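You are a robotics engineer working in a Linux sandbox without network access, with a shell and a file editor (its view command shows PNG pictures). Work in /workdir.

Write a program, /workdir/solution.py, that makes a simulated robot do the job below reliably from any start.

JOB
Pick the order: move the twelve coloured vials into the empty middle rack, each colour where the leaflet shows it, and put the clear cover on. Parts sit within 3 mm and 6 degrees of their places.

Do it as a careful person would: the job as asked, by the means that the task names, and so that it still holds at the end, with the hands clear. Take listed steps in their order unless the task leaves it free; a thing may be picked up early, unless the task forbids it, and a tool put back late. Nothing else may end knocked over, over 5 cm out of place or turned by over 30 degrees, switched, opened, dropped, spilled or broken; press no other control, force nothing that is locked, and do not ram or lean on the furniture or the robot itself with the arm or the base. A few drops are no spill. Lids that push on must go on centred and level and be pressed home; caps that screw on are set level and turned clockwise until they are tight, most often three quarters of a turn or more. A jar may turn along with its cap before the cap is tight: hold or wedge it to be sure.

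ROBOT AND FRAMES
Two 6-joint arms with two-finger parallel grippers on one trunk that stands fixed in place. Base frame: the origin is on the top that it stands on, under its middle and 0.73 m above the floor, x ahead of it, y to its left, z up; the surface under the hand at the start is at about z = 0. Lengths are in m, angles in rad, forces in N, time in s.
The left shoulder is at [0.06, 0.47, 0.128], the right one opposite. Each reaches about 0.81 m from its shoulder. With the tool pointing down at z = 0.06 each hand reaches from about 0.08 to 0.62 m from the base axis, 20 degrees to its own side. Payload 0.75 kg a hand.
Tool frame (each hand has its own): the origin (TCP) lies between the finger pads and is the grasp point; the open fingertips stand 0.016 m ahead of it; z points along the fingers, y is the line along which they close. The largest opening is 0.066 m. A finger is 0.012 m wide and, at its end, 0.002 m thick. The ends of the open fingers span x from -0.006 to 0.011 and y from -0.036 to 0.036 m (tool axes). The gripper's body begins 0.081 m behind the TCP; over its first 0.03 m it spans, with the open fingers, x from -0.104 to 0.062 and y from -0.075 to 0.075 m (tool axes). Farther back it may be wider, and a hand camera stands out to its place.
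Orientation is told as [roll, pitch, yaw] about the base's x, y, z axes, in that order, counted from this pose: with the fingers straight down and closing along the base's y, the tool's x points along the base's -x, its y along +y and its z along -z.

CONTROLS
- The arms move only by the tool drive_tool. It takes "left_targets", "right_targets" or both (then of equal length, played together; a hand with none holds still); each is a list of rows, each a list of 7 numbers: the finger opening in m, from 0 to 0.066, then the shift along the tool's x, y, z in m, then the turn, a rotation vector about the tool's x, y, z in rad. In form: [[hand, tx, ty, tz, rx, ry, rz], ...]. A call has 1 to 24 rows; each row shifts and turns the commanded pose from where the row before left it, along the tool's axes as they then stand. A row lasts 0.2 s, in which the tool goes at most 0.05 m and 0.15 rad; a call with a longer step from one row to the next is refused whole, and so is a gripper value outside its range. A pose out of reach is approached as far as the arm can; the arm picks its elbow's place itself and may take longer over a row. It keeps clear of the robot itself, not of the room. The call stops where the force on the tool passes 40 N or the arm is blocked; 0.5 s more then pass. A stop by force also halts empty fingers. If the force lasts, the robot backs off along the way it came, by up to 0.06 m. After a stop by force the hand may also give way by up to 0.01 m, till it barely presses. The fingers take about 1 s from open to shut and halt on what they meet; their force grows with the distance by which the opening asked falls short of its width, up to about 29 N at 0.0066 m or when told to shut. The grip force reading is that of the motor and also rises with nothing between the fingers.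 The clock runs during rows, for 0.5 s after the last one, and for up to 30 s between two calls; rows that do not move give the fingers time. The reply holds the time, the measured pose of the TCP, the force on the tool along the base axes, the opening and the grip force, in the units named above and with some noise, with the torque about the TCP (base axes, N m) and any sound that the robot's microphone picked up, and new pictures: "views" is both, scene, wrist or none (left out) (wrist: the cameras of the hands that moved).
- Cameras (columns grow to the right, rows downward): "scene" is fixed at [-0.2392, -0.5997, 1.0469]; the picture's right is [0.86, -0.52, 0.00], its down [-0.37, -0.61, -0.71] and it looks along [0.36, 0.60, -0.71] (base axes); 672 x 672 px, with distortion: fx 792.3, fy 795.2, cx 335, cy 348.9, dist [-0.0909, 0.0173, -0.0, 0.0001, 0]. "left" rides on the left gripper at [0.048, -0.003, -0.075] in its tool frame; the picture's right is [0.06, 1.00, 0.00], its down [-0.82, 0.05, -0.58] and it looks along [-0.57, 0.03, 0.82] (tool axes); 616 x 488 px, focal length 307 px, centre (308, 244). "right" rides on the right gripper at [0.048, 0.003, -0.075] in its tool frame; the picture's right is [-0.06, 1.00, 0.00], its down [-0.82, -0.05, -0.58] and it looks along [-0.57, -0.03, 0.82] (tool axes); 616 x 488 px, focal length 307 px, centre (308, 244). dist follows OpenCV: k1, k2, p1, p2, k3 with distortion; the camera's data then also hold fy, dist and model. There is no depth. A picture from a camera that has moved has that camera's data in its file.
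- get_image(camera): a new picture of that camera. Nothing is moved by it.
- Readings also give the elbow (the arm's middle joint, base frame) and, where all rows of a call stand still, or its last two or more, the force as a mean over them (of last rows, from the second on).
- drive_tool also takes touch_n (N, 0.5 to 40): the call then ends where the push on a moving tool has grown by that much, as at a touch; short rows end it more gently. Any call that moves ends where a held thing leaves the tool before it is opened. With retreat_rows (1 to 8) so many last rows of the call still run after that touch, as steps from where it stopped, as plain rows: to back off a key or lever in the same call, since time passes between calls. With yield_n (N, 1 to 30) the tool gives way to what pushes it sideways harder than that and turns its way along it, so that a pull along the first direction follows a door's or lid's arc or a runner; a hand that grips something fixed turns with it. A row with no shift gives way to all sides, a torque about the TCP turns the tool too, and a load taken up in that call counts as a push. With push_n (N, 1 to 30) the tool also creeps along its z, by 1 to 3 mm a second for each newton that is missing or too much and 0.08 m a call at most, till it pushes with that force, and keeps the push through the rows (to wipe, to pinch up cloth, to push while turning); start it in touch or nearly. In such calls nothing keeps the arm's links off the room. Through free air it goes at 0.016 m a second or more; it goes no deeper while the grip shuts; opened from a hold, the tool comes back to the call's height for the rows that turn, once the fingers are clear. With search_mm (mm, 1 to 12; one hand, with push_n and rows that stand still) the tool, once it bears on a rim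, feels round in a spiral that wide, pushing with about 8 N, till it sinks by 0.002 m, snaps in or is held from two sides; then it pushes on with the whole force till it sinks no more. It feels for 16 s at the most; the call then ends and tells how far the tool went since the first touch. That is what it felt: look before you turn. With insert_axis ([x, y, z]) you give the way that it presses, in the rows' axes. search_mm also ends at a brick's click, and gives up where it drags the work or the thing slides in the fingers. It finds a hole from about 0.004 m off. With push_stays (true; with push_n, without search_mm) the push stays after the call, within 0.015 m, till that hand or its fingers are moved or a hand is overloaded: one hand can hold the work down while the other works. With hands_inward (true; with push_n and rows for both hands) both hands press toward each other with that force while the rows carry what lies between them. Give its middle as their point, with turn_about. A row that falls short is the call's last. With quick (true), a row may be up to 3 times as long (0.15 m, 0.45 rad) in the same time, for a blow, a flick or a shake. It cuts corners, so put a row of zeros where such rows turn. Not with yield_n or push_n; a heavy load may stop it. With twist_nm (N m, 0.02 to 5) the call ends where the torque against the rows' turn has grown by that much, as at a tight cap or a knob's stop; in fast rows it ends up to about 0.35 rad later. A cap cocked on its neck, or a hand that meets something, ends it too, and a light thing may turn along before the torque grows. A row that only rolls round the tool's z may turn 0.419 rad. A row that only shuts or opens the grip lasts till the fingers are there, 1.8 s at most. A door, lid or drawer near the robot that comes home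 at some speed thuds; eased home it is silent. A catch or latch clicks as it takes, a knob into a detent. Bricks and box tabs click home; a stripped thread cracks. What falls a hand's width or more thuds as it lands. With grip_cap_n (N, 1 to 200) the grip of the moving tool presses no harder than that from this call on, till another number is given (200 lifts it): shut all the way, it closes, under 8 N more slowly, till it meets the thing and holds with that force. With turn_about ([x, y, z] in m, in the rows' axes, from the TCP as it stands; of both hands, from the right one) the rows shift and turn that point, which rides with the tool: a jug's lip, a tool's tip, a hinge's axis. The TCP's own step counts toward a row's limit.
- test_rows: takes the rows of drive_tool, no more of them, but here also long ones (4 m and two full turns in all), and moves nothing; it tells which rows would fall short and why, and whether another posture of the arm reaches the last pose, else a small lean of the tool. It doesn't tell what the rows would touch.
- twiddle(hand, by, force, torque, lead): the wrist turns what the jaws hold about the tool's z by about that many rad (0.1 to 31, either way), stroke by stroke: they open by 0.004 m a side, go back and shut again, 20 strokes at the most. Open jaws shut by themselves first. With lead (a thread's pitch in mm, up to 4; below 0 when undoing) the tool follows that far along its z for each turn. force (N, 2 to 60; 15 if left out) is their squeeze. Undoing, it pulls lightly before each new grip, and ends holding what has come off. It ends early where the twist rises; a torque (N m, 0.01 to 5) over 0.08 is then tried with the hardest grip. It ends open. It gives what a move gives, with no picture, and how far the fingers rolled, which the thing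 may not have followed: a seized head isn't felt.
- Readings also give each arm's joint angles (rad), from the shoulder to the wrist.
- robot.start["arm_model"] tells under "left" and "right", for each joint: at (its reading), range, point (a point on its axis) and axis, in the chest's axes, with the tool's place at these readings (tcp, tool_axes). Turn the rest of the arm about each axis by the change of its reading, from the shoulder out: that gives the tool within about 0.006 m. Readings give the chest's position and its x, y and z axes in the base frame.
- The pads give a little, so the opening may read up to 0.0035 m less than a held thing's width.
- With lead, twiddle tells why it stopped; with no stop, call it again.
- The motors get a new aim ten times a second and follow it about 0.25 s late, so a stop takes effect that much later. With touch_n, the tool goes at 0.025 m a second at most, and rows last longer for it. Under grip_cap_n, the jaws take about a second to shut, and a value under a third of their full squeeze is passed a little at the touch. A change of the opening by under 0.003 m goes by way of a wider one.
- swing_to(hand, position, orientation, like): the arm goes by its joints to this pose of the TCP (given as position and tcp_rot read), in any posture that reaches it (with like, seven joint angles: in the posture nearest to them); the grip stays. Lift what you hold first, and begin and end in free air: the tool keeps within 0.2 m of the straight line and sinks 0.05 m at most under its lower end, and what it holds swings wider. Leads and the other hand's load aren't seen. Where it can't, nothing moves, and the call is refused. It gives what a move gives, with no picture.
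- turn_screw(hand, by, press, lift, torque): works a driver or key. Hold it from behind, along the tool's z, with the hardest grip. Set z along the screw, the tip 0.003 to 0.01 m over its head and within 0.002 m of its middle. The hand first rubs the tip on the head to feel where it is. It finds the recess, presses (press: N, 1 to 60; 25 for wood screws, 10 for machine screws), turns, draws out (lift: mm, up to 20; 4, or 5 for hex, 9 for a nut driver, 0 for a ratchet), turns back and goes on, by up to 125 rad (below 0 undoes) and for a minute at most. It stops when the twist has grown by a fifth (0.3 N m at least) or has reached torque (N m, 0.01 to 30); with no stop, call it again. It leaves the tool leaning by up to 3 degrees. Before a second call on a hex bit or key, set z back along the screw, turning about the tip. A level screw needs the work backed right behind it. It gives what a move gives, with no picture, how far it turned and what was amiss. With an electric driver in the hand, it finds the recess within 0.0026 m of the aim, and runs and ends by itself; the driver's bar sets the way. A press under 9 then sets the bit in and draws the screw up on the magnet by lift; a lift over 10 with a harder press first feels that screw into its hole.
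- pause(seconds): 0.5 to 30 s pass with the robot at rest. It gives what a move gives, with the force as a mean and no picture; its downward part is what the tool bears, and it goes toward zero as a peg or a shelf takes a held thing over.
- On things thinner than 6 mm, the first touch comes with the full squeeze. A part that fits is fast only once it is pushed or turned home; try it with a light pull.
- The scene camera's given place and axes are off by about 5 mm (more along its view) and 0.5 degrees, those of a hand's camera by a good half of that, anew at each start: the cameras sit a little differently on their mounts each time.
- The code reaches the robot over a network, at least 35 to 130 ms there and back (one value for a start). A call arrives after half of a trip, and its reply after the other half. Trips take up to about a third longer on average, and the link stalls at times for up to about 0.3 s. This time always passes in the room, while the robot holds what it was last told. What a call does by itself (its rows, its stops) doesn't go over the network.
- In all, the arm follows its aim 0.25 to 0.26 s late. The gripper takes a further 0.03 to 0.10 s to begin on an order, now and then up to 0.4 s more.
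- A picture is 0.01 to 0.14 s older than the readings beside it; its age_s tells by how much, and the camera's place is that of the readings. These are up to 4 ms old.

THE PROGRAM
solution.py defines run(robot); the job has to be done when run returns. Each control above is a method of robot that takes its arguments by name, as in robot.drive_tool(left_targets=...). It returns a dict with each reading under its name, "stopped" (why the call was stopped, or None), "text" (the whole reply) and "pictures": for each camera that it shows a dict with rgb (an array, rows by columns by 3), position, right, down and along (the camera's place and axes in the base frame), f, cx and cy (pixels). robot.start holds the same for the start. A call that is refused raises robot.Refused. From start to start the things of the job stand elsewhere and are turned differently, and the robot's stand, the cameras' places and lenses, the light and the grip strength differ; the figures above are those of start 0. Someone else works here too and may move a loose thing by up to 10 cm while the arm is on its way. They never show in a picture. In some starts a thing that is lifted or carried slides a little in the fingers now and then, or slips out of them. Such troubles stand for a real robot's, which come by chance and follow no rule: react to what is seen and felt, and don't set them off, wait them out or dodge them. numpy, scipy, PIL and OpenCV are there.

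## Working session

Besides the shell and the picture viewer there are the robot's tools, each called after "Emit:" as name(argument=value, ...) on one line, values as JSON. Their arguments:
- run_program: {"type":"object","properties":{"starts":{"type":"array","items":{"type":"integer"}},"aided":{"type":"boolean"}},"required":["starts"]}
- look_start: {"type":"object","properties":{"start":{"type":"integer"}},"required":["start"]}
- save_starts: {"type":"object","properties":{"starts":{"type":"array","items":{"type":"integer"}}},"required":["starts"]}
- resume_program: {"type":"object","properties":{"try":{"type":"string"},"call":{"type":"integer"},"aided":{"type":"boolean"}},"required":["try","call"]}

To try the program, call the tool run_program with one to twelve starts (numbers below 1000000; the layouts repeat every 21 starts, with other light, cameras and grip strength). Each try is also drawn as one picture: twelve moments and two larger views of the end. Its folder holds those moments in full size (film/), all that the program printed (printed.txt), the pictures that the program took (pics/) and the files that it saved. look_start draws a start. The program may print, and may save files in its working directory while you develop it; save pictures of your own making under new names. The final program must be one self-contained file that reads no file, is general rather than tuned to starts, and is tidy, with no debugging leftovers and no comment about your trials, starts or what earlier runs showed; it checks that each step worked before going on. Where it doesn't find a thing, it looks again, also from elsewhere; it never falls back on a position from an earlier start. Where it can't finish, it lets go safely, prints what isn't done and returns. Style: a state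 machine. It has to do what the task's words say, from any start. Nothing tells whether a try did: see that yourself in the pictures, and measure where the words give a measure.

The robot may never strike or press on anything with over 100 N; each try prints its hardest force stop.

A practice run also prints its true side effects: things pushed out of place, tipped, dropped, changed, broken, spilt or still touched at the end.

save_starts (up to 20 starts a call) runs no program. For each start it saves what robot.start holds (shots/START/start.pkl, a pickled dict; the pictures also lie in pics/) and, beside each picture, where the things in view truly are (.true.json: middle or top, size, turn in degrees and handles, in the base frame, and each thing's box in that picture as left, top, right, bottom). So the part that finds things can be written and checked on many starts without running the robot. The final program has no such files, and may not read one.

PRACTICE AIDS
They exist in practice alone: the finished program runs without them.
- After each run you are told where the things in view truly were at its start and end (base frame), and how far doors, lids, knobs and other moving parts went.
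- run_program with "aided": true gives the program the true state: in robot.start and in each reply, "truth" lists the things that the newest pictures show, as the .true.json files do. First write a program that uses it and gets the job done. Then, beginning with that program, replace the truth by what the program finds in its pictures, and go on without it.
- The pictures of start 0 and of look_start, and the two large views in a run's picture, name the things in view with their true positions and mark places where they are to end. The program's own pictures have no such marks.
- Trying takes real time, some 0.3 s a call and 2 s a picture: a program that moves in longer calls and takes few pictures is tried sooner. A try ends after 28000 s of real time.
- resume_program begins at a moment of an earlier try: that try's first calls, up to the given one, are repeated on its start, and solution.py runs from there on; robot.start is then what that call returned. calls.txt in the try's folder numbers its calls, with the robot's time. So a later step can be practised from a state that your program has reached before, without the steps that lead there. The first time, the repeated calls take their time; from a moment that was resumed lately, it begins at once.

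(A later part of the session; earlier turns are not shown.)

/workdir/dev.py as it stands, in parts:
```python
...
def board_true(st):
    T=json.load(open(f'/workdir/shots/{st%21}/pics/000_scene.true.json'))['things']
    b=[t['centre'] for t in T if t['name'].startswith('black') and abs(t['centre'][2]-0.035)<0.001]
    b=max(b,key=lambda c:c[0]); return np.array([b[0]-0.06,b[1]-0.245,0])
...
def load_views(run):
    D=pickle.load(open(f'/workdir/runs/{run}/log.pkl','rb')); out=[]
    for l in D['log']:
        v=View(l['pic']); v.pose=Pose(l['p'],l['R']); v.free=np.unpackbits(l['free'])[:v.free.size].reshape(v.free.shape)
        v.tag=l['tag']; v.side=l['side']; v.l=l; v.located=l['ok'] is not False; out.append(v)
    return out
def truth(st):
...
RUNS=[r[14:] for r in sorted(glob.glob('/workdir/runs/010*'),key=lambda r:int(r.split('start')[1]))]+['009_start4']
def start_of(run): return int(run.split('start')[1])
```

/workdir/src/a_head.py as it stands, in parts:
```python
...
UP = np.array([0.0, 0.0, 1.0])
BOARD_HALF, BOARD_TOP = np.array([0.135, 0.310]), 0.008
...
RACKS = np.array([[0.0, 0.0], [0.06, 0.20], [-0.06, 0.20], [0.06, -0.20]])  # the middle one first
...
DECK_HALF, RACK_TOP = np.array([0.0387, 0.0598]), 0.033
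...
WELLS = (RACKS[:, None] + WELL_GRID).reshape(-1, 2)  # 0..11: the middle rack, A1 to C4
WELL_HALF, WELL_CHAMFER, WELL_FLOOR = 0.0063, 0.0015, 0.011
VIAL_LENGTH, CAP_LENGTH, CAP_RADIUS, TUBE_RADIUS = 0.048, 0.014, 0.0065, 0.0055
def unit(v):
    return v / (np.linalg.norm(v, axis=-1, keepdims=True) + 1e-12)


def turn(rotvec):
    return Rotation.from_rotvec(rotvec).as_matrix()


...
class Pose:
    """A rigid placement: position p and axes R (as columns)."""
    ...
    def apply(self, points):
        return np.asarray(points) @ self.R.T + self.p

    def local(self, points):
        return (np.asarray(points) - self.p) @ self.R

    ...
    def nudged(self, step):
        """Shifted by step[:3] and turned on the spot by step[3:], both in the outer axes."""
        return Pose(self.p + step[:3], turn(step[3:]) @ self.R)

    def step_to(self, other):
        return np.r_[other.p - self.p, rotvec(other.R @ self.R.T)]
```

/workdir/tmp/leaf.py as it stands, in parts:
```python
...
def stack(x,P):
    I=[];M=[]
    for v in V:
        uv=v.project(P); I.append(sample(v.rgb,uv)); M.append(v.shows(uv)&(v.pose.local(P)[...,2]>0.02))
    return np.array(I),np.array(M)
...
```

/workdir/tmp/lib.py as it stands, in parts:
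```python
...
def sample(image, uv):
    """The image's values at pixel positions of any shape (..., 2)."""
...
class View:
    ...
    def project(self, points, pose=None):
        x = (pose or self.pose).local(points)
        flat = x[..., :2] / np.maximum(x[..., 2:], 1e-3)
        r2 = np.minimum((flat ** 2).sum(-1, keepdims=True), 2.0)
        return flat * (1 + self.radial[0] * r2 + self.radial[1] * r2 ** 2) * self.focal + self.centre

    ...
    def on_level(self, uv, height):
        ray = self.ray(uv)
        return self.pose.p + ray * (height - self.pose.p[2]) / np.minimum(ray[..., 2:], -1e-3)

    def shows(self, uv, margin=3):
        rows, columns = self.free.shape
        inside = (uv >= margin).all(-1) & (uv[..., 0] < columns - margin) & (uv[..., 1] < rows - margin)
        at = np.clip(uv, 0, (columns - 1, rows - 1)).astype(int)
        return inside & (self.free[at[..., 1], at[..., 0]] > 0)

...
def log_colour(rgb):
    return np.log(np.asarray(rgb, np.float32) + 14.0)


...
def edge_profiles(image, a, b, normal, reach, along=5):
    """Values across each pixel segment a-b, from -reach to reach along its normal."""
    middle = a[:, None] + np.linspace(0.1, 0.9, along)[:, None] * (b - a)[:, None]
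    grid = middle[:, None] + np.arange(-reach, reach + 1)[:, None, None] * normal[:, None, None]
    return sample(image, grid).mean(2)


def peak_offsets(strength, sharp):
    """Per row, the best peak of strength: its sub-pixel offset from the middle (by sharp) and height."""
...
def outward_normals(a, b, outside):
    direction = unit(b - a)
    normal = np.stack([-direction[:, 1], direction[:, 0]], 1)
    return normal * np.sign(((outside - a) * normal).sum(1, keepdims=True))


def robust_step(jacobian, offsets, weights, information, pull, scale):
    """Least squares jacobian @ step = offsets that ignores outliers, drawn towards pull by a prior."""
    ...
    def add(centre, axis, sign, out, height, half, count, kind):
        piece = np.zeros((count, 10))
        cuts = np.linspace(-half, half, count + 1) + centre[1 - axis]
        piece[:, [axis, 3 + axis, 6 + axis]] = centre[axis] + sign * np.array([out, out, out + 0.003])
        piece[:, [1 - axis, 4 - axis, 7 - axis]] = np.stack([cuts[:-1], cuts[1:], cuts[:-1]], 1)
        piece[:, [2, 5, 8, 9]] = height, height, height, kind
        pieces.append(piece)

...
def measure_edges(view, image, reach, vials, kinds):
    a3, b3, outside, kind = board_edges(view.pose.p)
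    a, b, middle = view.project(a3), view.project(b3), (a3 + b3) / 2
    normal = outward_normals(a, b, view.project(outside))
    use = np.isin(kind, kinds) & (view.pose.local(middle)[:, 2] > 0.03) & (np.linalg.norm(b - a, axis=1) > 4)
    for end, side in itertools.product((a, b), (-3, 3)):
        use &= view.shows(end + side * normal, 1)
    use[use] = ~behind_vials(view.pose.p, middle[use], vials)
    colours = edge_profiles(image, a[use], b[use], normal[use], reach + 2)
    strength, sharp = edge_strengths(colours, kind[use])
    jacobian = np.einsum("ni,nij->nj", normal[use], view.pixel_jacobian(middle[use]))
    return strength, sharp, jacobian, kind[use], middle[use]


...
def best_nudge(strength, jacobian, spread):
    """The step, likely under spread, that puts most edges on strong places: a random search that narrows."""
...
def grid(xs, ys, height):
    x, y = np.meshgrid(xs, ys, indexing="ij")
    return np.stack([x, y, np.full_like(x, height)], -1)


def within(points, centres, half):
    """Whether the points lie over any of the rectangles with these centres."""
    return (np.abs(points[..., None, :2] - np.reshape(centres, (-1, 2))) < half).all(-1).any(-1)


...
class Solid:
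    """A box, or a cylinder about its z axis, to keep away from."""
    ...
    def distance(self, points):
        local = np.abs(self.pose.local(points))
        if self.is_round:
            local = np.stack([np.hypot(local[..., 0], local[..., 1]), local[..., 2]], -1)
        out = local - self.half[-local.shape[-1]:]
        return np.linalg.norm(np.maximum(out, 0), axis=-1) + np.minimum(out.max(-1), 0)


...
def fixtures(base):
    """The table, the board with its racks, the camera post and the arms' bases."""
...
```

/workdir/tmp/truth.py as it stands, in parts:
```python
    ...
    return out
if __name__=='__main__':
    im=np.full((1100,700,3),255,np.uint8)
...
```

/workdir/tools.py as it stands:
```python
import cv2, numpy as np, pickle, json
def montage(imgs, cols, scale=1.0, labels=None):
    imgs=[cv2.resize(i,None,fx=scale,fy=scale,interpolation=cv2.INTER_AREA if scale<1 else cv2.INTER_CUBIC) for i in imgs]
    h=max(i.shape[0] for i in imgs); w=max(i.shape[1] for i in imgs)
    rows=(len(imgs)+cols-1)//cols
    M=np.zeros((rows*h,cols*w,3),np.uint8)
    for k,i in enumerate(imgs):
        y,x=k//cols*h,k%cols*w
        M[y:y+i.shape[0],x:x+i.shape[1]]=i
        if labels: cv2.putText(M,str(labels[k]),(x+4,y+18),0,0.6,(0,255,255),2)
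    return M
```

View /workdir/tmp/a.png

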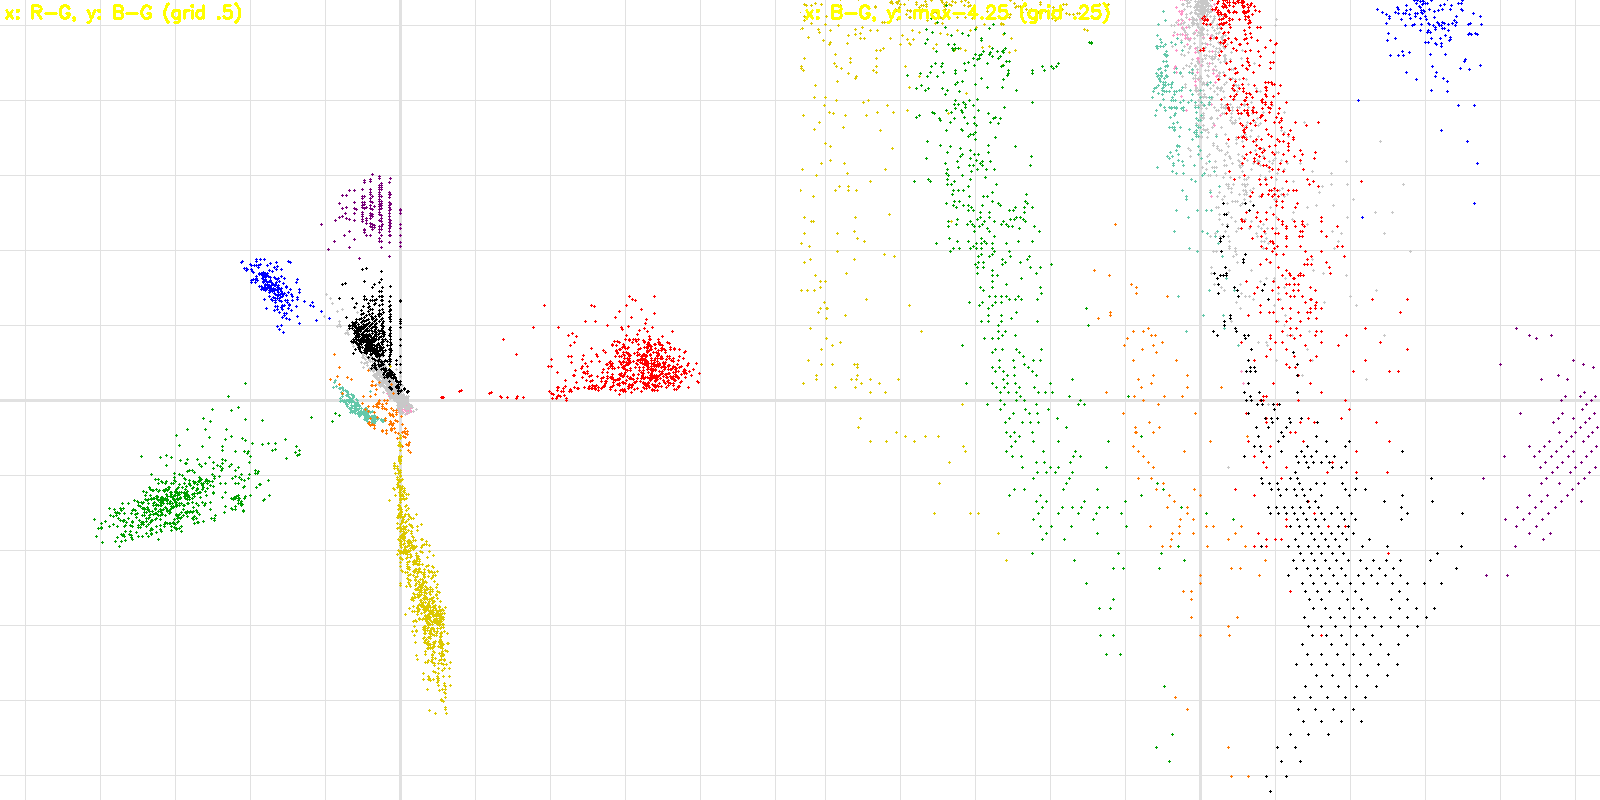

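```bash
cd /workdir && cat > src/f_vials.py <<'EOF'


# ----------------------------------------------------------------------------------------------
# Fitting a thing's edges to pictures
# ----------------------------------------------------------------------------------------------
def measure_body(view, pose, model, reach):
    """Edge strengths across the model's edges, and how these move as its pose is nudged."""
    pieces, kind = model.edges(pose, view.pose.p)
    a, b, outside = (view.project(pose.apply(pieces[:, k])) for k in range(3))
    normal = outward_normals(a, b, outside)
    use = view.shows((a + b) / 2 - 2 * normal, 1) & view.shows((a + b) / 2 + 2 * normal, 1)
    if not use.any():
        return np.zeros((0, 2 * reach + 1)), np.zeros((0, 2 * reach + 1)), np.zeros((0, 6)), kind[use]
    middle = pieces[use, :2].mean(1)
    moved = np.stack([view.project(pose.nudged(1e-6 * e).apply(middle)) for e in np.eye(6)], -1)
    jacobian = np.einsum("ni,nij->nj", normal[use], moved - view.project(pose.apply(middle))[..., None]) / 1e-6
    colours = edge_profiles(view.rgb.astype(np.float32), a[use], b[use], normal[use], reach, along=3)
    return *model.strengths(colours, kind[use]), jacobian, kind[use]


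def fit_body(views, guess, model, spread):
    """The pose, its covariance and the share of edges found, from a guess that is off by spread."""
    def measure(pose, reach):
        return [np.concatenate(part) for part in zip(*(measure_body(view, pose, model, reach) for view in views))]

    information, jacobian = np.linalg.inv(spread), measure(guess, 3)[2]
    if len(jacobian) < 6:
        return guess, spread, 0.0
    reach = int(np.clip(2.5 * np.percentile(np.sqrt(((jacobian @ spread) * jacobian).sum(1)), 80), 5, 40))
    strength, _, jacobian, _ = measure(guess, reach)
    pose = guess.nudged(best_nudge(np.clip(strength, 0, 1), jacobian, spread))
    for reach, scale in ((6, 2.0), (5, 1.0), (4, 0.7)):
        strength, sharp, jacobian, kind = measure(pose, reach)
        if len(jacobian) < 6:
            return guess, spread, 0.0
        near = 1 - 0.5 * np.linspace(-1, 1, strength.shape[1]) ** 2
        offsets, height = peak_offsets(np.minimum(strength, 1 + 0.1 * strength) * near, sharp)
        weights = np.clip(2 * height - 0.5, 0, 1)
        step, gained = robust_step(jacobian, offsets, weights, information, pose.step_to(guess), scale)
        pose = pose.nudged(step)
    model.debug = (kind, offsets - jacobian @ step, weights)
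    agree = (weights > 0.2) & (np.abs(offsets - jacobian @ step) < 1.2)
    return pose, np.linalg.inv(information + gained), agree.mean()


def doubt(shift, angle):
    """A pose's covariance from standard deviations of its position and of its turn."""
    return np.diag(np.r_[np.broadcast_to(shift, 3), np.broadcast_to(angle, 3)] ** 2)


def rise(values):
    """The change across each place of a profile."""
    padded = np.concatenate([values[:, :1], values, values[:, -1:]], 1)
    return padded[:, 2:] - padded[:, :-2]


# ----------------------------------------------------------------------------------------------
# Vials. A vial's pose is that of its cap's middle, with z pointing away from the foot.
# ----------------------------------------------------------------------------------------------
COLOURS = ("red", "yellow", "green", "black")
RED, YELLOW, GREEN, BLACK = range(4)
FOOT = np.array([0.0, 0.0, CAP_LENGTH / 2 - VIAL_LENGTH])
LIQUID = (-0.0385, -0.027)  # where the amber part ends and begins
SEATED = WELL_FLOOR - FOOT[2]  # a cap's height in a rack
CAP_EDGE, TUBE_EDGE, LIQUID_EDGE = range(3)


def ramp(x, low, high):
    return np.clip((x - low) / (high - low), 0, 1)


def cap_shades(rgb):
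    """How much a colour is that of a red, yellow, green or black cap; then its log brightness."""
    log = log_colour(rgb)
    a, b, level = log[..., 0] - log[..., 1], log[..., 2] - log[..., 1], log.max(-1)
    return np.stack([ramp(a - np.maximum(b, 0), 0.3, 0.7),
                     ramp(-b, 0.45, 0.85) * ramp(a, -0.5, -0.3) * ramp(a, 0.8, 0.6),
                     ramp(-a - b, 0.55, 1.0) * ramp(-a, 0.35, 0.6),
                     ramp(level, 5.1, 4.5) * ramp(b, 1.0, 0.75) * ramp(b, -0.25, -0.05) * ramp(np.abs(a), 0.6, 0.4),
                     level], -1).astype(np.float32)


def circle(count):
    angles = np.arange(count) * 2 * np.pi / count
    return np.stack([np.cos(angles), np.sin(angles)], 1)


def frame_along(axis):
    """Axes whose z is the given one."""
    axis = unit(np.asarray(axis, float))
    y = unit(np.cross(axis, np.where(np.abs(axis[..., 2:]) < 0.9, UP, [1.0, 0.0, 0.0])))
    return np.stack([np.cross(y, axis), y, axis], -1)


def support(points):
    """The height of the table, board or rack under the points."""
    return np.where(within(points, RACKS, DECK_HALF), RACK_TOP, BOARD_TOP * within(points, (0, 0), BOARD_HALF))


@dataclass(eq=False)
class Vial:
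    colour: int
    pose: Pose
    spread: np.ndarray = field(default_factory=lambda: doubt(0.002, 0.1))

    @property
    def axis(self):
        return self.pose.R[:, 2]

    @property
    def foot(self):
        return self.pose.apply(FOOT)

    @property
    def well(self):
        """The well that it stands in, or None."""
        apart = np.linalg.norm(WELLS - self.pose.p[:2], axis=1)
        return int(apart.argmin()) if apart.min() < 0.004 and abs(self.pose.p[2] - SEATED) < 0.004 else None

    def solid(self):
        return Solid(Pose(self.pose.apply(FOOT + UP * VIAL_LENGTH / 2), self.pose.R),
                     (CAP_RADIUS, CAP_RADIUS, VIAL_LENGTH / 2), is_round=True)

    def edges(self, pose, eye):
        """Short pieces of its visible edges, in its own frame: both ends and a point outside; and their kinds."""
        eye = pose.local(eye)
        towards, pieces, kinds = np.arctan2(eye[1], eye[0]), [], []

        def at(radius, angle, z):
            return [radius * np.cos(towards + angle), radius * np.sin(towards + angle), z]

        def arc(radius, z, outwards, far, kind):
            for angle in np.linspace(-1.0, 1.0, 7) + np.pi * far:
                pieces.append([at(radius, angle - 0.12, z), at(radius, angle + 0.12, z), at(radius, angle, z + outwards)])
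                kinds.append(kind)

        def sides(radius, heights, kind):
            for z, angle in itertools.product(heights, np.array([-1, 1]) * np.arccos(radius / max(np.hypot(*eye[:2]), 0.008))):
                pieces.append([at(radius, angle, z - 0.0015), at(radius, angle, z + 0.0015), at(radius + 0.002, angle, z)])
                kinds.append(kind)

        top = CAP_LENGTH / 2
        arc(CAP_RADIUS - 0.0004, top, 0.002, eye[2] > top, CAP_EDGE)
        arc(CAP_RADIUS - 0.0002 if eye[2] > -top else TUBE_RADIUS, -top, -0.002, False, CAP_EDGE)
        sides(CAP_RADIUS - 0.0001, (-0.0045, 0.0, 0.0045), CAP_EDGE)
        sides(TUBE_RADIUS, np.arange(-0.011, -0.038, -0.0037), TUBE_EDGE)
        arc(TUBE_RADIUS, LIQUID[1], 0.002, False, LIQUID_EDGE)
        arc(TUBE_RADIUS, LIQUID[0], -0.002, False, LIQUID_EDGE)
        pieces, kinds = np.array(pieces), np.array(kinds)
        middle = pieces[:, :2].mean(1)
        past_cap = middle + (eye - middle) * np.clip((-top - middle[:, 2:]) / (eye[2] - middle[:, 2:]), 0, 1)
        hidden = (kinds != CAP_EDGE) & (eye[2] > -top) & (np.hypot(*past_cap[:, :2].T) < CAP_RADIUS + 0.0007)
        hidden |= pose.apply(middle)[:, 2] < support(pose.apply(middle)) + 0.001
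        return pieces[~hidden], kinds[~hidden]

    def strengths(self, colours, kind):
        log, shade = log_colour(colours), cap_shades(colours)[..., self.colour]
        change, sharp = np.linalg.norm(rise(log), axis=-1), np.linalg.norm(rise(colours), axis=-1)
        inside, outside = np.roll(shade, 2, axis=1), np.roll(shade, -2, axis=1)
        cap = rise(log.max(-1)) / 0.3 * inside if self.colour == BLACK else change / 0.5 * inside * (1 - outside)
        amber = -rise(log[..., 1] - log[..., 2]) / 0.12
        return (np.choose(kind[:, None], (cap, change / 0.25, amber)),
                np.where(kind[:, None] == LIQUID_EDGE, amber, sharp))

    def refit(self, views, extra):
        """Updates its pose from the views, allowing for an extra doubt; returns the share of edges found."""
        pose, spread, share = fit_body(views, self.pose, self, self.spread + extra)
        if share > 0.3:
            self.pose, self.spread = pose, spread
        return share


def cap_evidence(view, points):
    """How much the view shows a cap of each colour at the points, and how much it counts there."""
    if not hasattr(view, "shades"):
        view.shades = cap_shades(cv2.GaussianBlur(view.rgb, (0, 0), 0.8))
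    pattern = np.concatenate([[[0, 0]], 0.0048 * circle(6), 0.0115 * circle(10)])
    sight = unit(points - view.pose.p)
    uv = view.project(points[..., None, :] + pattern @ np.swapaxes(frame_along(sight)[..., :2], -1, -2))
    shown = view.shows(uv, 1)
    shades, level = sample(view.shades[..., :4], uv), sample(view.shades[..., 4], uv)
    inner, ring = shades[..., :7, :].mean(-2), shades[..., 7:, :].mean(-2)
    alone = ramp(ring, 0.7, 0.3)
    around = np.sort(np.where(shown[..., 7:], level[..., 7:], 9.0), -1)[..., 2]
    alone[..., BLACK] = ramp(around - level[..., :7].mean(-1), 0.1, 0.55)
    return inner ** 2 * alone, shown[..., :7].all(-1) * ramp(-sight[..., 2], 0.3, 0.8)


def cap_votes(views, points, colour):
    """The views' weighted verdict on a cap at the points, and how many of them show it."""
    evidence, weight = zip(*(cap_evidence(view, points) for view in views))
    evidence, weight = np.array(evidence)[..., colour], np.array(weight)
    return (evidence * weight).sum(0) / (weight.sum(0) + 0.6), ((evidence > 0.3) & (weight > 0.1)).sum(0)


def cap_pixels(view):
    """Pixels and colours of the spots in one view that look like caps."""
    uv = grid(np.arange(2, view.free.shape[1], 3.0), np.arange(2, view.free.shape[0], 3.0), 0)[..., :2]
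    points = view.on_level(uv, 0.03)
    near = within(points, (0, 0), BOARD_HALF + 0.17) & view.shows(uv)
    evidence = np.zeros(uv.shape[:2] + (4,), np.float32)
    found, weight = cap_evidence(view, points[near])
    evidence[near] = found * (weight[:, None] > 0.1)
    smooth = cv2.GaussianBlur(evidence, (0, 0), 1.0)
    i, j, colour = np.nonzero((smooth == cv2.dilate(smooth, np.ones((5, 5)))) & (evidence > 0.3))
    return uv[i, j], colour


def body_evidence(views, cap, axes):
    """For many axes: how much the views show a vial's tube running from the cap against each."""
    total, count = np.zeros(len(axes)), 0.5
    along = np.array([-0.012, -0.017, -0.022, -0.030, -0.033, -0.036])
    for view in views:
        sight = unit(cap - view.pose.p)
        if not view.shows(view.project(cap)) or sight[2] > -0.4:
            continue
        across = np.cross(axes, sight)
        line = cap + along[:, None] * axes[:, None]
        uv = view.project(line[:, :, None] + np.array([-0.0072, -0.0038, 0, 0.0038, 0.0072])[:, None] * unit(across)[:, None, None])
        log = log_colour(sample(cv2.blur(view.rgb, (2, 2)), uv))
        warm = (log[..., 1:4, 0] + log[..., 1:4, 1]).mean(-1) / 2 - log[..., 1:4, 2].mean(-1)
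        amber = ramp(warm[:, 3:].min(1) - warm[:, :3].mean(1), 0.05, 0.3) * ramp(np.abs(warm[:, :3]).mean(1), 0.6, 0.4)
        edges = ramp(np.linalg.norm(log[:, :, [0, 4]] - log[:, :, [1, 3]], axis=-1), 0.05, 0.4).mean((1, 2))
        total += (0.7 * amber + 0.3 * edges) * view.shows(uv[:, 4, 2]) * ramp(np.linalg.norm(across, axis=1), 0.15, 0.35)
        count += 1
    return total / count


def shape_vial(views, cap, colour):
    """The vial that belongs to a cap, and how well the views bear it out."""
    wells = np.linalg.norm(WELLS - cap[:2], axis=1)
    if wells.min() < 0.004 and abs(cap[2] - SEATED) < 0.006:
        vial = Vial(colour, Pose(np.r_[WELLS[wells.argmin()], SEATED], np.eye(3)), doubt([0.001, 0.001, 0.0003], 0.02))
        return vial, vial.refit(views, 0), 1.0
    steps = np.arange(1500) + 0.5
    height = 1 - steps / 1100
    axes = np.c_[np.sqrt(1 - height ** 2)[:, None] * np.c_[np.cos(2.39996 * steps), np.sin(2.39996 * steps)], height]
    feet = cap + FOOT[2] * axes
    axes = axes[(feet[:, 2] > -0.003) | (np.arange(1500) == 0)]
    evidence = body_evidence(views, cap, axes)
    floor = float(support(cap))
    if abs(cap[2] + FOOT[2] - floor) < 0.004 and evidence[:30].max() > evidence.max() - 0.2:
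        vial = Vial(colour, Pose(np.r_[cap[:2], floor - FOOT[2]], np.eye(3)), doubt([0.002, 0.002, 0.0003], 0.015))
        return vial, vial.refit(views, 0), evidence[:30].max()
    vial = Vial(colour, Pose(cap, frame_along(axes[evidence.argmax()])))
    return vial, vial.refit(views, 0), evidence.max()


def find_vials(views, solids):
    """The coloured vials that at least two of the views show; solids are where none can be."""
    heights, near = np.arange(0.004, 0.072, 0.002), np.array(list(itertools.product((-0.002, 0, 0.002), repeat=3)))
    spots = [(view, *cap_pixels(view)) for view in views]
    rays = np.concatenate([np.stack([view.on_level(uv, height) for height in heights], 1) for view, uv, _ in spots])
    colours, caps = np.concatenate([colour for _, _, colour in spots]), []
    for colour in np.unique(colours):
        points = rays[colours == colour]
        votes, count = cap_votes(views, points, colour)
        best = (votes * (count >= 2)).argmax(1)
        rows = np.flatnonzero((votes * (count >= 2)).max(1) > 0.2)
        points = points[rows, best[rows]]
        for _ in range(2 if len(rows) else 0):
            weight = cap_votes(views, points[:, None] + near, colour)[0][..., None] ** 4
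            points = points + (weight * near).sum(1) / weight.sum(1)
        if len(rows):
            caps += zip(cap_votes(views, points, colour)[0], points, itertools.repeat(int(colour)))
    vials, tried = [], []
    for votes, cap, colour in sorted(caps, key=lambda entry: -entry[0]):
        if (votes < 0.25 or any(np.linalg.norm(cap - other) < 0.009 for other in tried)
                or any(vial.solid().distance(cap) < 0.004 for vial in vials)
                or min(solid.distance(cap) for solid in solids) < 0.002):
            continue
        tried.append(cap)
        vial, share, body = shape_vial([view for view in views if view.shows(view.project(cap))], cap, colour)
        vial.scores = np.array([votes, share, body])
        vials.append(vial)
    return vials
EOF
cat > tmp/fv.py <<'EOF'
import sys; sys.path.insert(0,'/workdir')
from dev import *
def report(run,V,found,verbose=True):
    T=[t for t in truth(start_of(run)) if 'vial' in t['name'] and 'white' not in t['name']]
    used=set(); good=[]
    for t in T:
        c=[(np.linalg.norm(v.solid().pose.p-t['p']),i) for i,v in enumerate(found) if COLOURS[v.colour] in t['name']]
        d,i=min(c,default=(1,0))
        if d>0.012: print('  MISS',t['name'],t['p']*1000,t['tilt'],round(d*1000)); continue
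        used.add(i); v=found[i]; tilt=np.degrees(np.arccos(v.axis[2])); good.append(v.scores)
        if d>0.002 or abs(tilt-t['tilt'])>4 or v.scores[0]<.45 or v.scores[1]<.45: print('  weak',t['name'],t['p']*1000,(v.solid().pose.p-t['p'])*1000,t['tilt'],round(tilt),v.scores)
    for i,v in enumerate(found):
        if i not in used: print('  FALSE',COLOURS[v.colour],v.pose.p*1000,v.axis,v.scores)
    return good
if __name__=='__main__':
  G=[]
  for run in (sys.argv[1:] or RUNS):
    V=[v for v in load_views(run) if v.tag=='survey']; t=time.time()
    found=find_vials(V,fixtures(Pose(-board_true(start_of(run)),np.eye(3))))
    print(run,len(found),round(time.time()-t,1)); G+=report(run,V,found)
  print(np.percentile(G,[0,5,50],axis=0))
EOF
python3 tmp/fv.py 010_start0 010_start14 009_start4
```

```text
010_start0 37 3.1
  weak green capped vial [-159.  255.    6.] [-0.87  0.09  2.35] 89 92 [0.77 0.99 0.8 ]
  FALSE green [226.72 -17.34  58.27] [ 0.23 -0.97  0.06] [0.79 0.32 0.3 ]
  FALSE green [211.13 -50.59  34.79] [ 0.47 -0.49  0.73] [0.78 0.3  0.72]
  FALSE black [ 214.89 -114.55   33.65] [0.49 0.5  0.71] [0.68 0.28 0.72]
  FALSE black [214.39 -82.79  35.95] [ 0.54 -0.21  0.82] [0.67 0.31 0.7 ]
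  FALSE red [229.4  -83.54  58.05] [ 0.07  1.   -0.07] [0.66 0.49 0.22]
  FALSE black [224.56 -49.42  61.87] [-0.16  0.98  0.11] [0.62 0.64 0.23]
  FALSE yellow [-65.82 -19.31  24.97] [-0.04 -0.91  0.4 ] [0.59 0.58 0.24]
  FALSE yellow [ -53.47 -347.93    7.98] [-0.86  0.48  0.15] [0.59 0.28 0.16]
  FALSE yellow [-112.12 -400.85   11.73] [-0.98 -0.08  0.16] [0.58 0.4  0.18]
  FALSE yellow [-65.97 -11.28  36.07] [-0.04 -0.71  0.7 ] [0.54 0.52 0.24]
  FALSE yellow [-66.06   8.57  31.27] [0.03 0.52 0.86] [0.5  0.51 0.39]
  FALSE black [  18.54 -271.26   22.35] [ 0.54 -0.74  0.41] [0.43 0.26 0.55]
  FALSE black [  95.74 -116.93   22.75] [ 0.87  0.36 -0.34] [0.4  0.25 0.41]
  FALSE black [  61.11 -290.19   23.85] [-0.8  -0.57  0.18] [0.39 0.32 0.42]
  FALSE black [ 17.97 -71.81  26.28] [-0.82 -0.19  0.53] [0.38 0.35 0.45]
  FALSE yellow [ -57.2  -348.21   21.16] [ 0.42  0.91 -0.  ] [0.36 0.41 0.15]
  FALSE green [225.99 104.    60.13] [-0.14  0.95 -0.27] [0.33 0.43 0.34]
  FALSE black [214.36  55.68  40.55] [-0.95  0.3  -0.02] [0.33 0.46 0.61]
  FALSE yellow [211.31 -18.4   35.78] [ 0.53 -0.27  0.8 ] [0.32 0.32 0.74]
  FALSE black [219.15  79.61  44.64] [-0.98  0.18  0.11] [0.32 0.49 0.53]
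  FALSE black [223.54 105.38  49.38] [-0.99  0.09  0.12] [0.31 0.4  0.3 ]
  FALSE black [  99.39 -120.05   38.48] [0.96 0.13 0.25] [0.29 0.29 0.62]
  FALSE black [ 22.33 119.7   68.82] [-0.97 -0.17 -0.15] [0.27 0.3  0.3 ]
  FALSE yellow [ -10.13 -378.45   17.97] [ 0.73 -0.62  0.29] [0.27 0.28 0.16]
  FALSE black [247.93  50.92  10.4 ] [-0.93  0.29 -0.23] [0.27 0.36 0.47]
010_start14 36 3.1
  weak black capped vial [ 158. -156.   15.] [  1.21  -0.89 -10.73] 66 93 [0.27 0.39 0.4 ]
  FALSE green [197.2  -72.58  34.53] [ 0.54 -0.44  0.72] [0.78 0.35 0.71]
  FALSE green [209.38 -40.36  59.8 ] [ 0.29 -0.95 -0.11] [0.75 0.36 0.19]
  FALSE black [ 176.61 -156.98   20.94] [0.07 1.   0.03] [0.71 0.46 0.44]
  FALSE red [ 208.84 -105.41   58.03] [ 0.05 -0.99 -0.09] [0.63 0.6  0.2 ]
  FALSE yellow [-114.36 -400.     13.46] [0.96 0.18 0.2 ] [0.6  0.21 0.25]
  FALSE black [ 197.2  -105.46   36.9 ] [ 0.46 -0.23  0.86] [0.59 0.35 0.68]
  FALSE yellow [ -53.31 -348.22   11.65] [ 0.43  0.9  -0.02] [0.59 0.46 0.16]
  FALSE black [ 197.24 -138.21   34.2 ] [ 0.6  -0.42  0.68] [0.56 0.31 0.69]
  FALSE green [ 242.62 -102.47   69.75] [-0.75 -0.64  0.19] [0.53 0.28 0.25]
  FALSE yellow [ 212.15 -136.13   57.53] [-0.06  0.99 -0.15] [0.41 0.37 0.26]
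  FALSE black [211.73 107.92  58.25] [-0.44 -0.81 -0.39] [0.4  0.35 0.67]
  FALSE black [214.17  27.72  26.79] [-0.82  0.48  0.32] [0.4  0.36 0.55]
  FALSE red [ 245.59 -137.5    66.76] [-0.97  0.05  0.24] [0.39 0.32 0.31]
  FALSE black [202.63  31.77  39.55] [-0.89  0.44  0.1 ] [0.37 0.41 0.61]
  FALSE red [241.48 -33.89  71.8 ] [-0.97 -0.04  0.23] [0.33 0.31 0.33]
  FALSE yellow [202.25 -36.79  26.8 ] [ 0.83 -0.27  0.49] [0.32 0.33 0.58]
  FALSE black [203.7   83.67  51.11] [-0.93  0.35  0.15] [0.3  0.4  0.31]
  FALSE yellow [193.81 -40.08  35.73] [0.51 0.36 0.78] [0.3  0.26 0.69]
  FALSE green [219.25  83.8   57.67] [ 0.28 -0.82 -0.5 ] [0.29 0.51 0.3 ]
  FALSE red [298.93  87.23  27.84] [-0.91  0.2  -0.36] [0.29 0.26 0.39]
  FALSE yellow [ -11.67 -376.49   18.17] [ 0.63 -0.62  0.47] [0.28 0.24 0.15]
  FALSE yellow [240.97 -67.79  70.74] [-0.97  0.15 -0.2 ] [0.28 0.3  0.16]
  FALSE black [ 206.3  -172.71    3.25] [ 0.67  0.74 -0.07] [0.28 0.4  0.67]
  FALSE black [207.67  56.85  44.46] [-0.91  0.41  0.1 ] [0.25 0.41 0.37]
009_start4 35 3.4
  FALSE black [ 185.86 -160.89   35.74] [ 0.44 -0.3   0.85] [0.79 0.38 0.64]
  FALSE black [ 196.66 -126.62   60.76] [-0.03  1.    0.03] [0.78 0.71 0.24]
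  FALSE green [194.95 -94.5   57.39] [ 0.88 -0.3   0.37] [0.75 0.39 0.18]
  FALSE black [ 187.31 -192.06   33.68] [0.51 0.18 0.84] [0.64 0.39 0.67]
  FALSE green [ 186.84 -126.85   33.68] [0.51 0.39 0.77] [0.63 0.41 0.61]
  FALSE yellow [-66.39  25.2    8.7 ] [0.16 0.94 0.29] [0.63 0.56 0.2 ]
  FALSE yellow [-66.53 -12.05  35.4 ] [0.01 0.01 1.  ] [0.61 0.56 0.24]
  FALSE yellow [ -51.16 -349.9     6.82] [ 0.54  0.79 -0.29] [0.58 0.42 0.16]
  FALSE yellow [-111.06 -399.78   12.75] [-0.97 -0.18  0.14] [0.57 0.46 0.2 ]
  FALSE green [199.22  26.38  60.49] [-0.74  0.44  0.51] [0.5  0.45 0.28]
  FALSE yellow [-67.13   4.77  48.97] [ 0. -0.  1.] [0.47 0.48 0.24]
  FALSE black [  25.08 -129.44   31.81] [-0.26 -0.93 -0.27] [0.42 0.26 0.41]
  FALSE yellow [-118.47 -393.58   39.48] [-0.81 -0.54 -0.25] [0.4  0.3  0.42]
  FALSE green [ 222.86 -162.45   70.79] [-0.83 -0.56  0.08] [0.4  0.28 0.27]
  FALSE green [267.66  30.51  14.92] [-0.94  0.13 -0.33] [0.39 0.29 0.41]
  FALSE black [ 19.08 -79.28  49.  ] [0. 0. 1.] [0.39 0.14 0.15]
  FALSE yellow [ 200.22 -190.76   57.87] [0.03 1.   0.06] [0.35 0.34 0.26]
  FALSE black [199.63  53.2   57.2 ] [-0.91 -0.39  0.14] [0.33 0.35 0.66]
  FALSE black [  4.77 -83.06  64.34] [-0.23 -0.95 -0.19] [0.31 0.23 0.3 ]
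  FALSE yellow [185.73 -95.88  35.96] [ 0.42 -0.27  0.87] [0.28 0.31 0.71]
  FALSE black [200.56  -4.53  61.29] [-0.9  -0.41  0.11] [0.27 0.48 0.37]
  FALSE black [ 189.72 -228.08    5.63] [ 0.81  0.47 -0.36] [0.26 0.21 0.33]
  FALSE red [232.58 -92.62  70.31] [-1.   -0.03  0.08] [0.26 0.25 0.44]
[[0.27 0.39 0.26]
 [0.51 0.57 0.34]
 [0.77 0.87 0.77]]
```

```bash
cd /workdir && cat > tmp/clips.py <<'EOF'
import sys; sys.path.insert(0,'/workdir')
from dev import *
ims=[]
V=[v for r in RUNS[:7] for v in load_views(r)]
for z in (0.012,0.018,0.024):
    P=grid(np.arange(0.075,-0.075,-.00025),np.arange(0.09,-.09,-.00025),z)
    I=[]
    for v in V:
        uv=v.project(P); ok=v.shows(uv)&(unit(P-v.pose.p)[...,2]<-0.7)
        if ok.mean()>0.05: I.append(np.where(ok[...,None],sample(v.rgb,uv),np.nan).astype(np.float16))
    im=np.nan_to_num(np.nanmean(np.array(I[:60]),0,dtype=np.float32)).astype(np.uint8)
    for k in range(-8,9): 
        cv2.line(im,(360+40*k,0),(360+40*k,600),(255,0,0),1) if abs(k)>3 else 0
        cv2.line(im,(0,300+40*k),(720,300+40*k),(255,0,0),1) if abs(k)>1 else 0
    ims.append(im[:300,:,::-1].copy())
cv2.imwrite('tmp/a.png',montage(ims,1,1.3))
EOF
python3 tmp/clips.py 2>&1 | grep -v -i -e warn -e nanmean
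```

```text
(no output)
```

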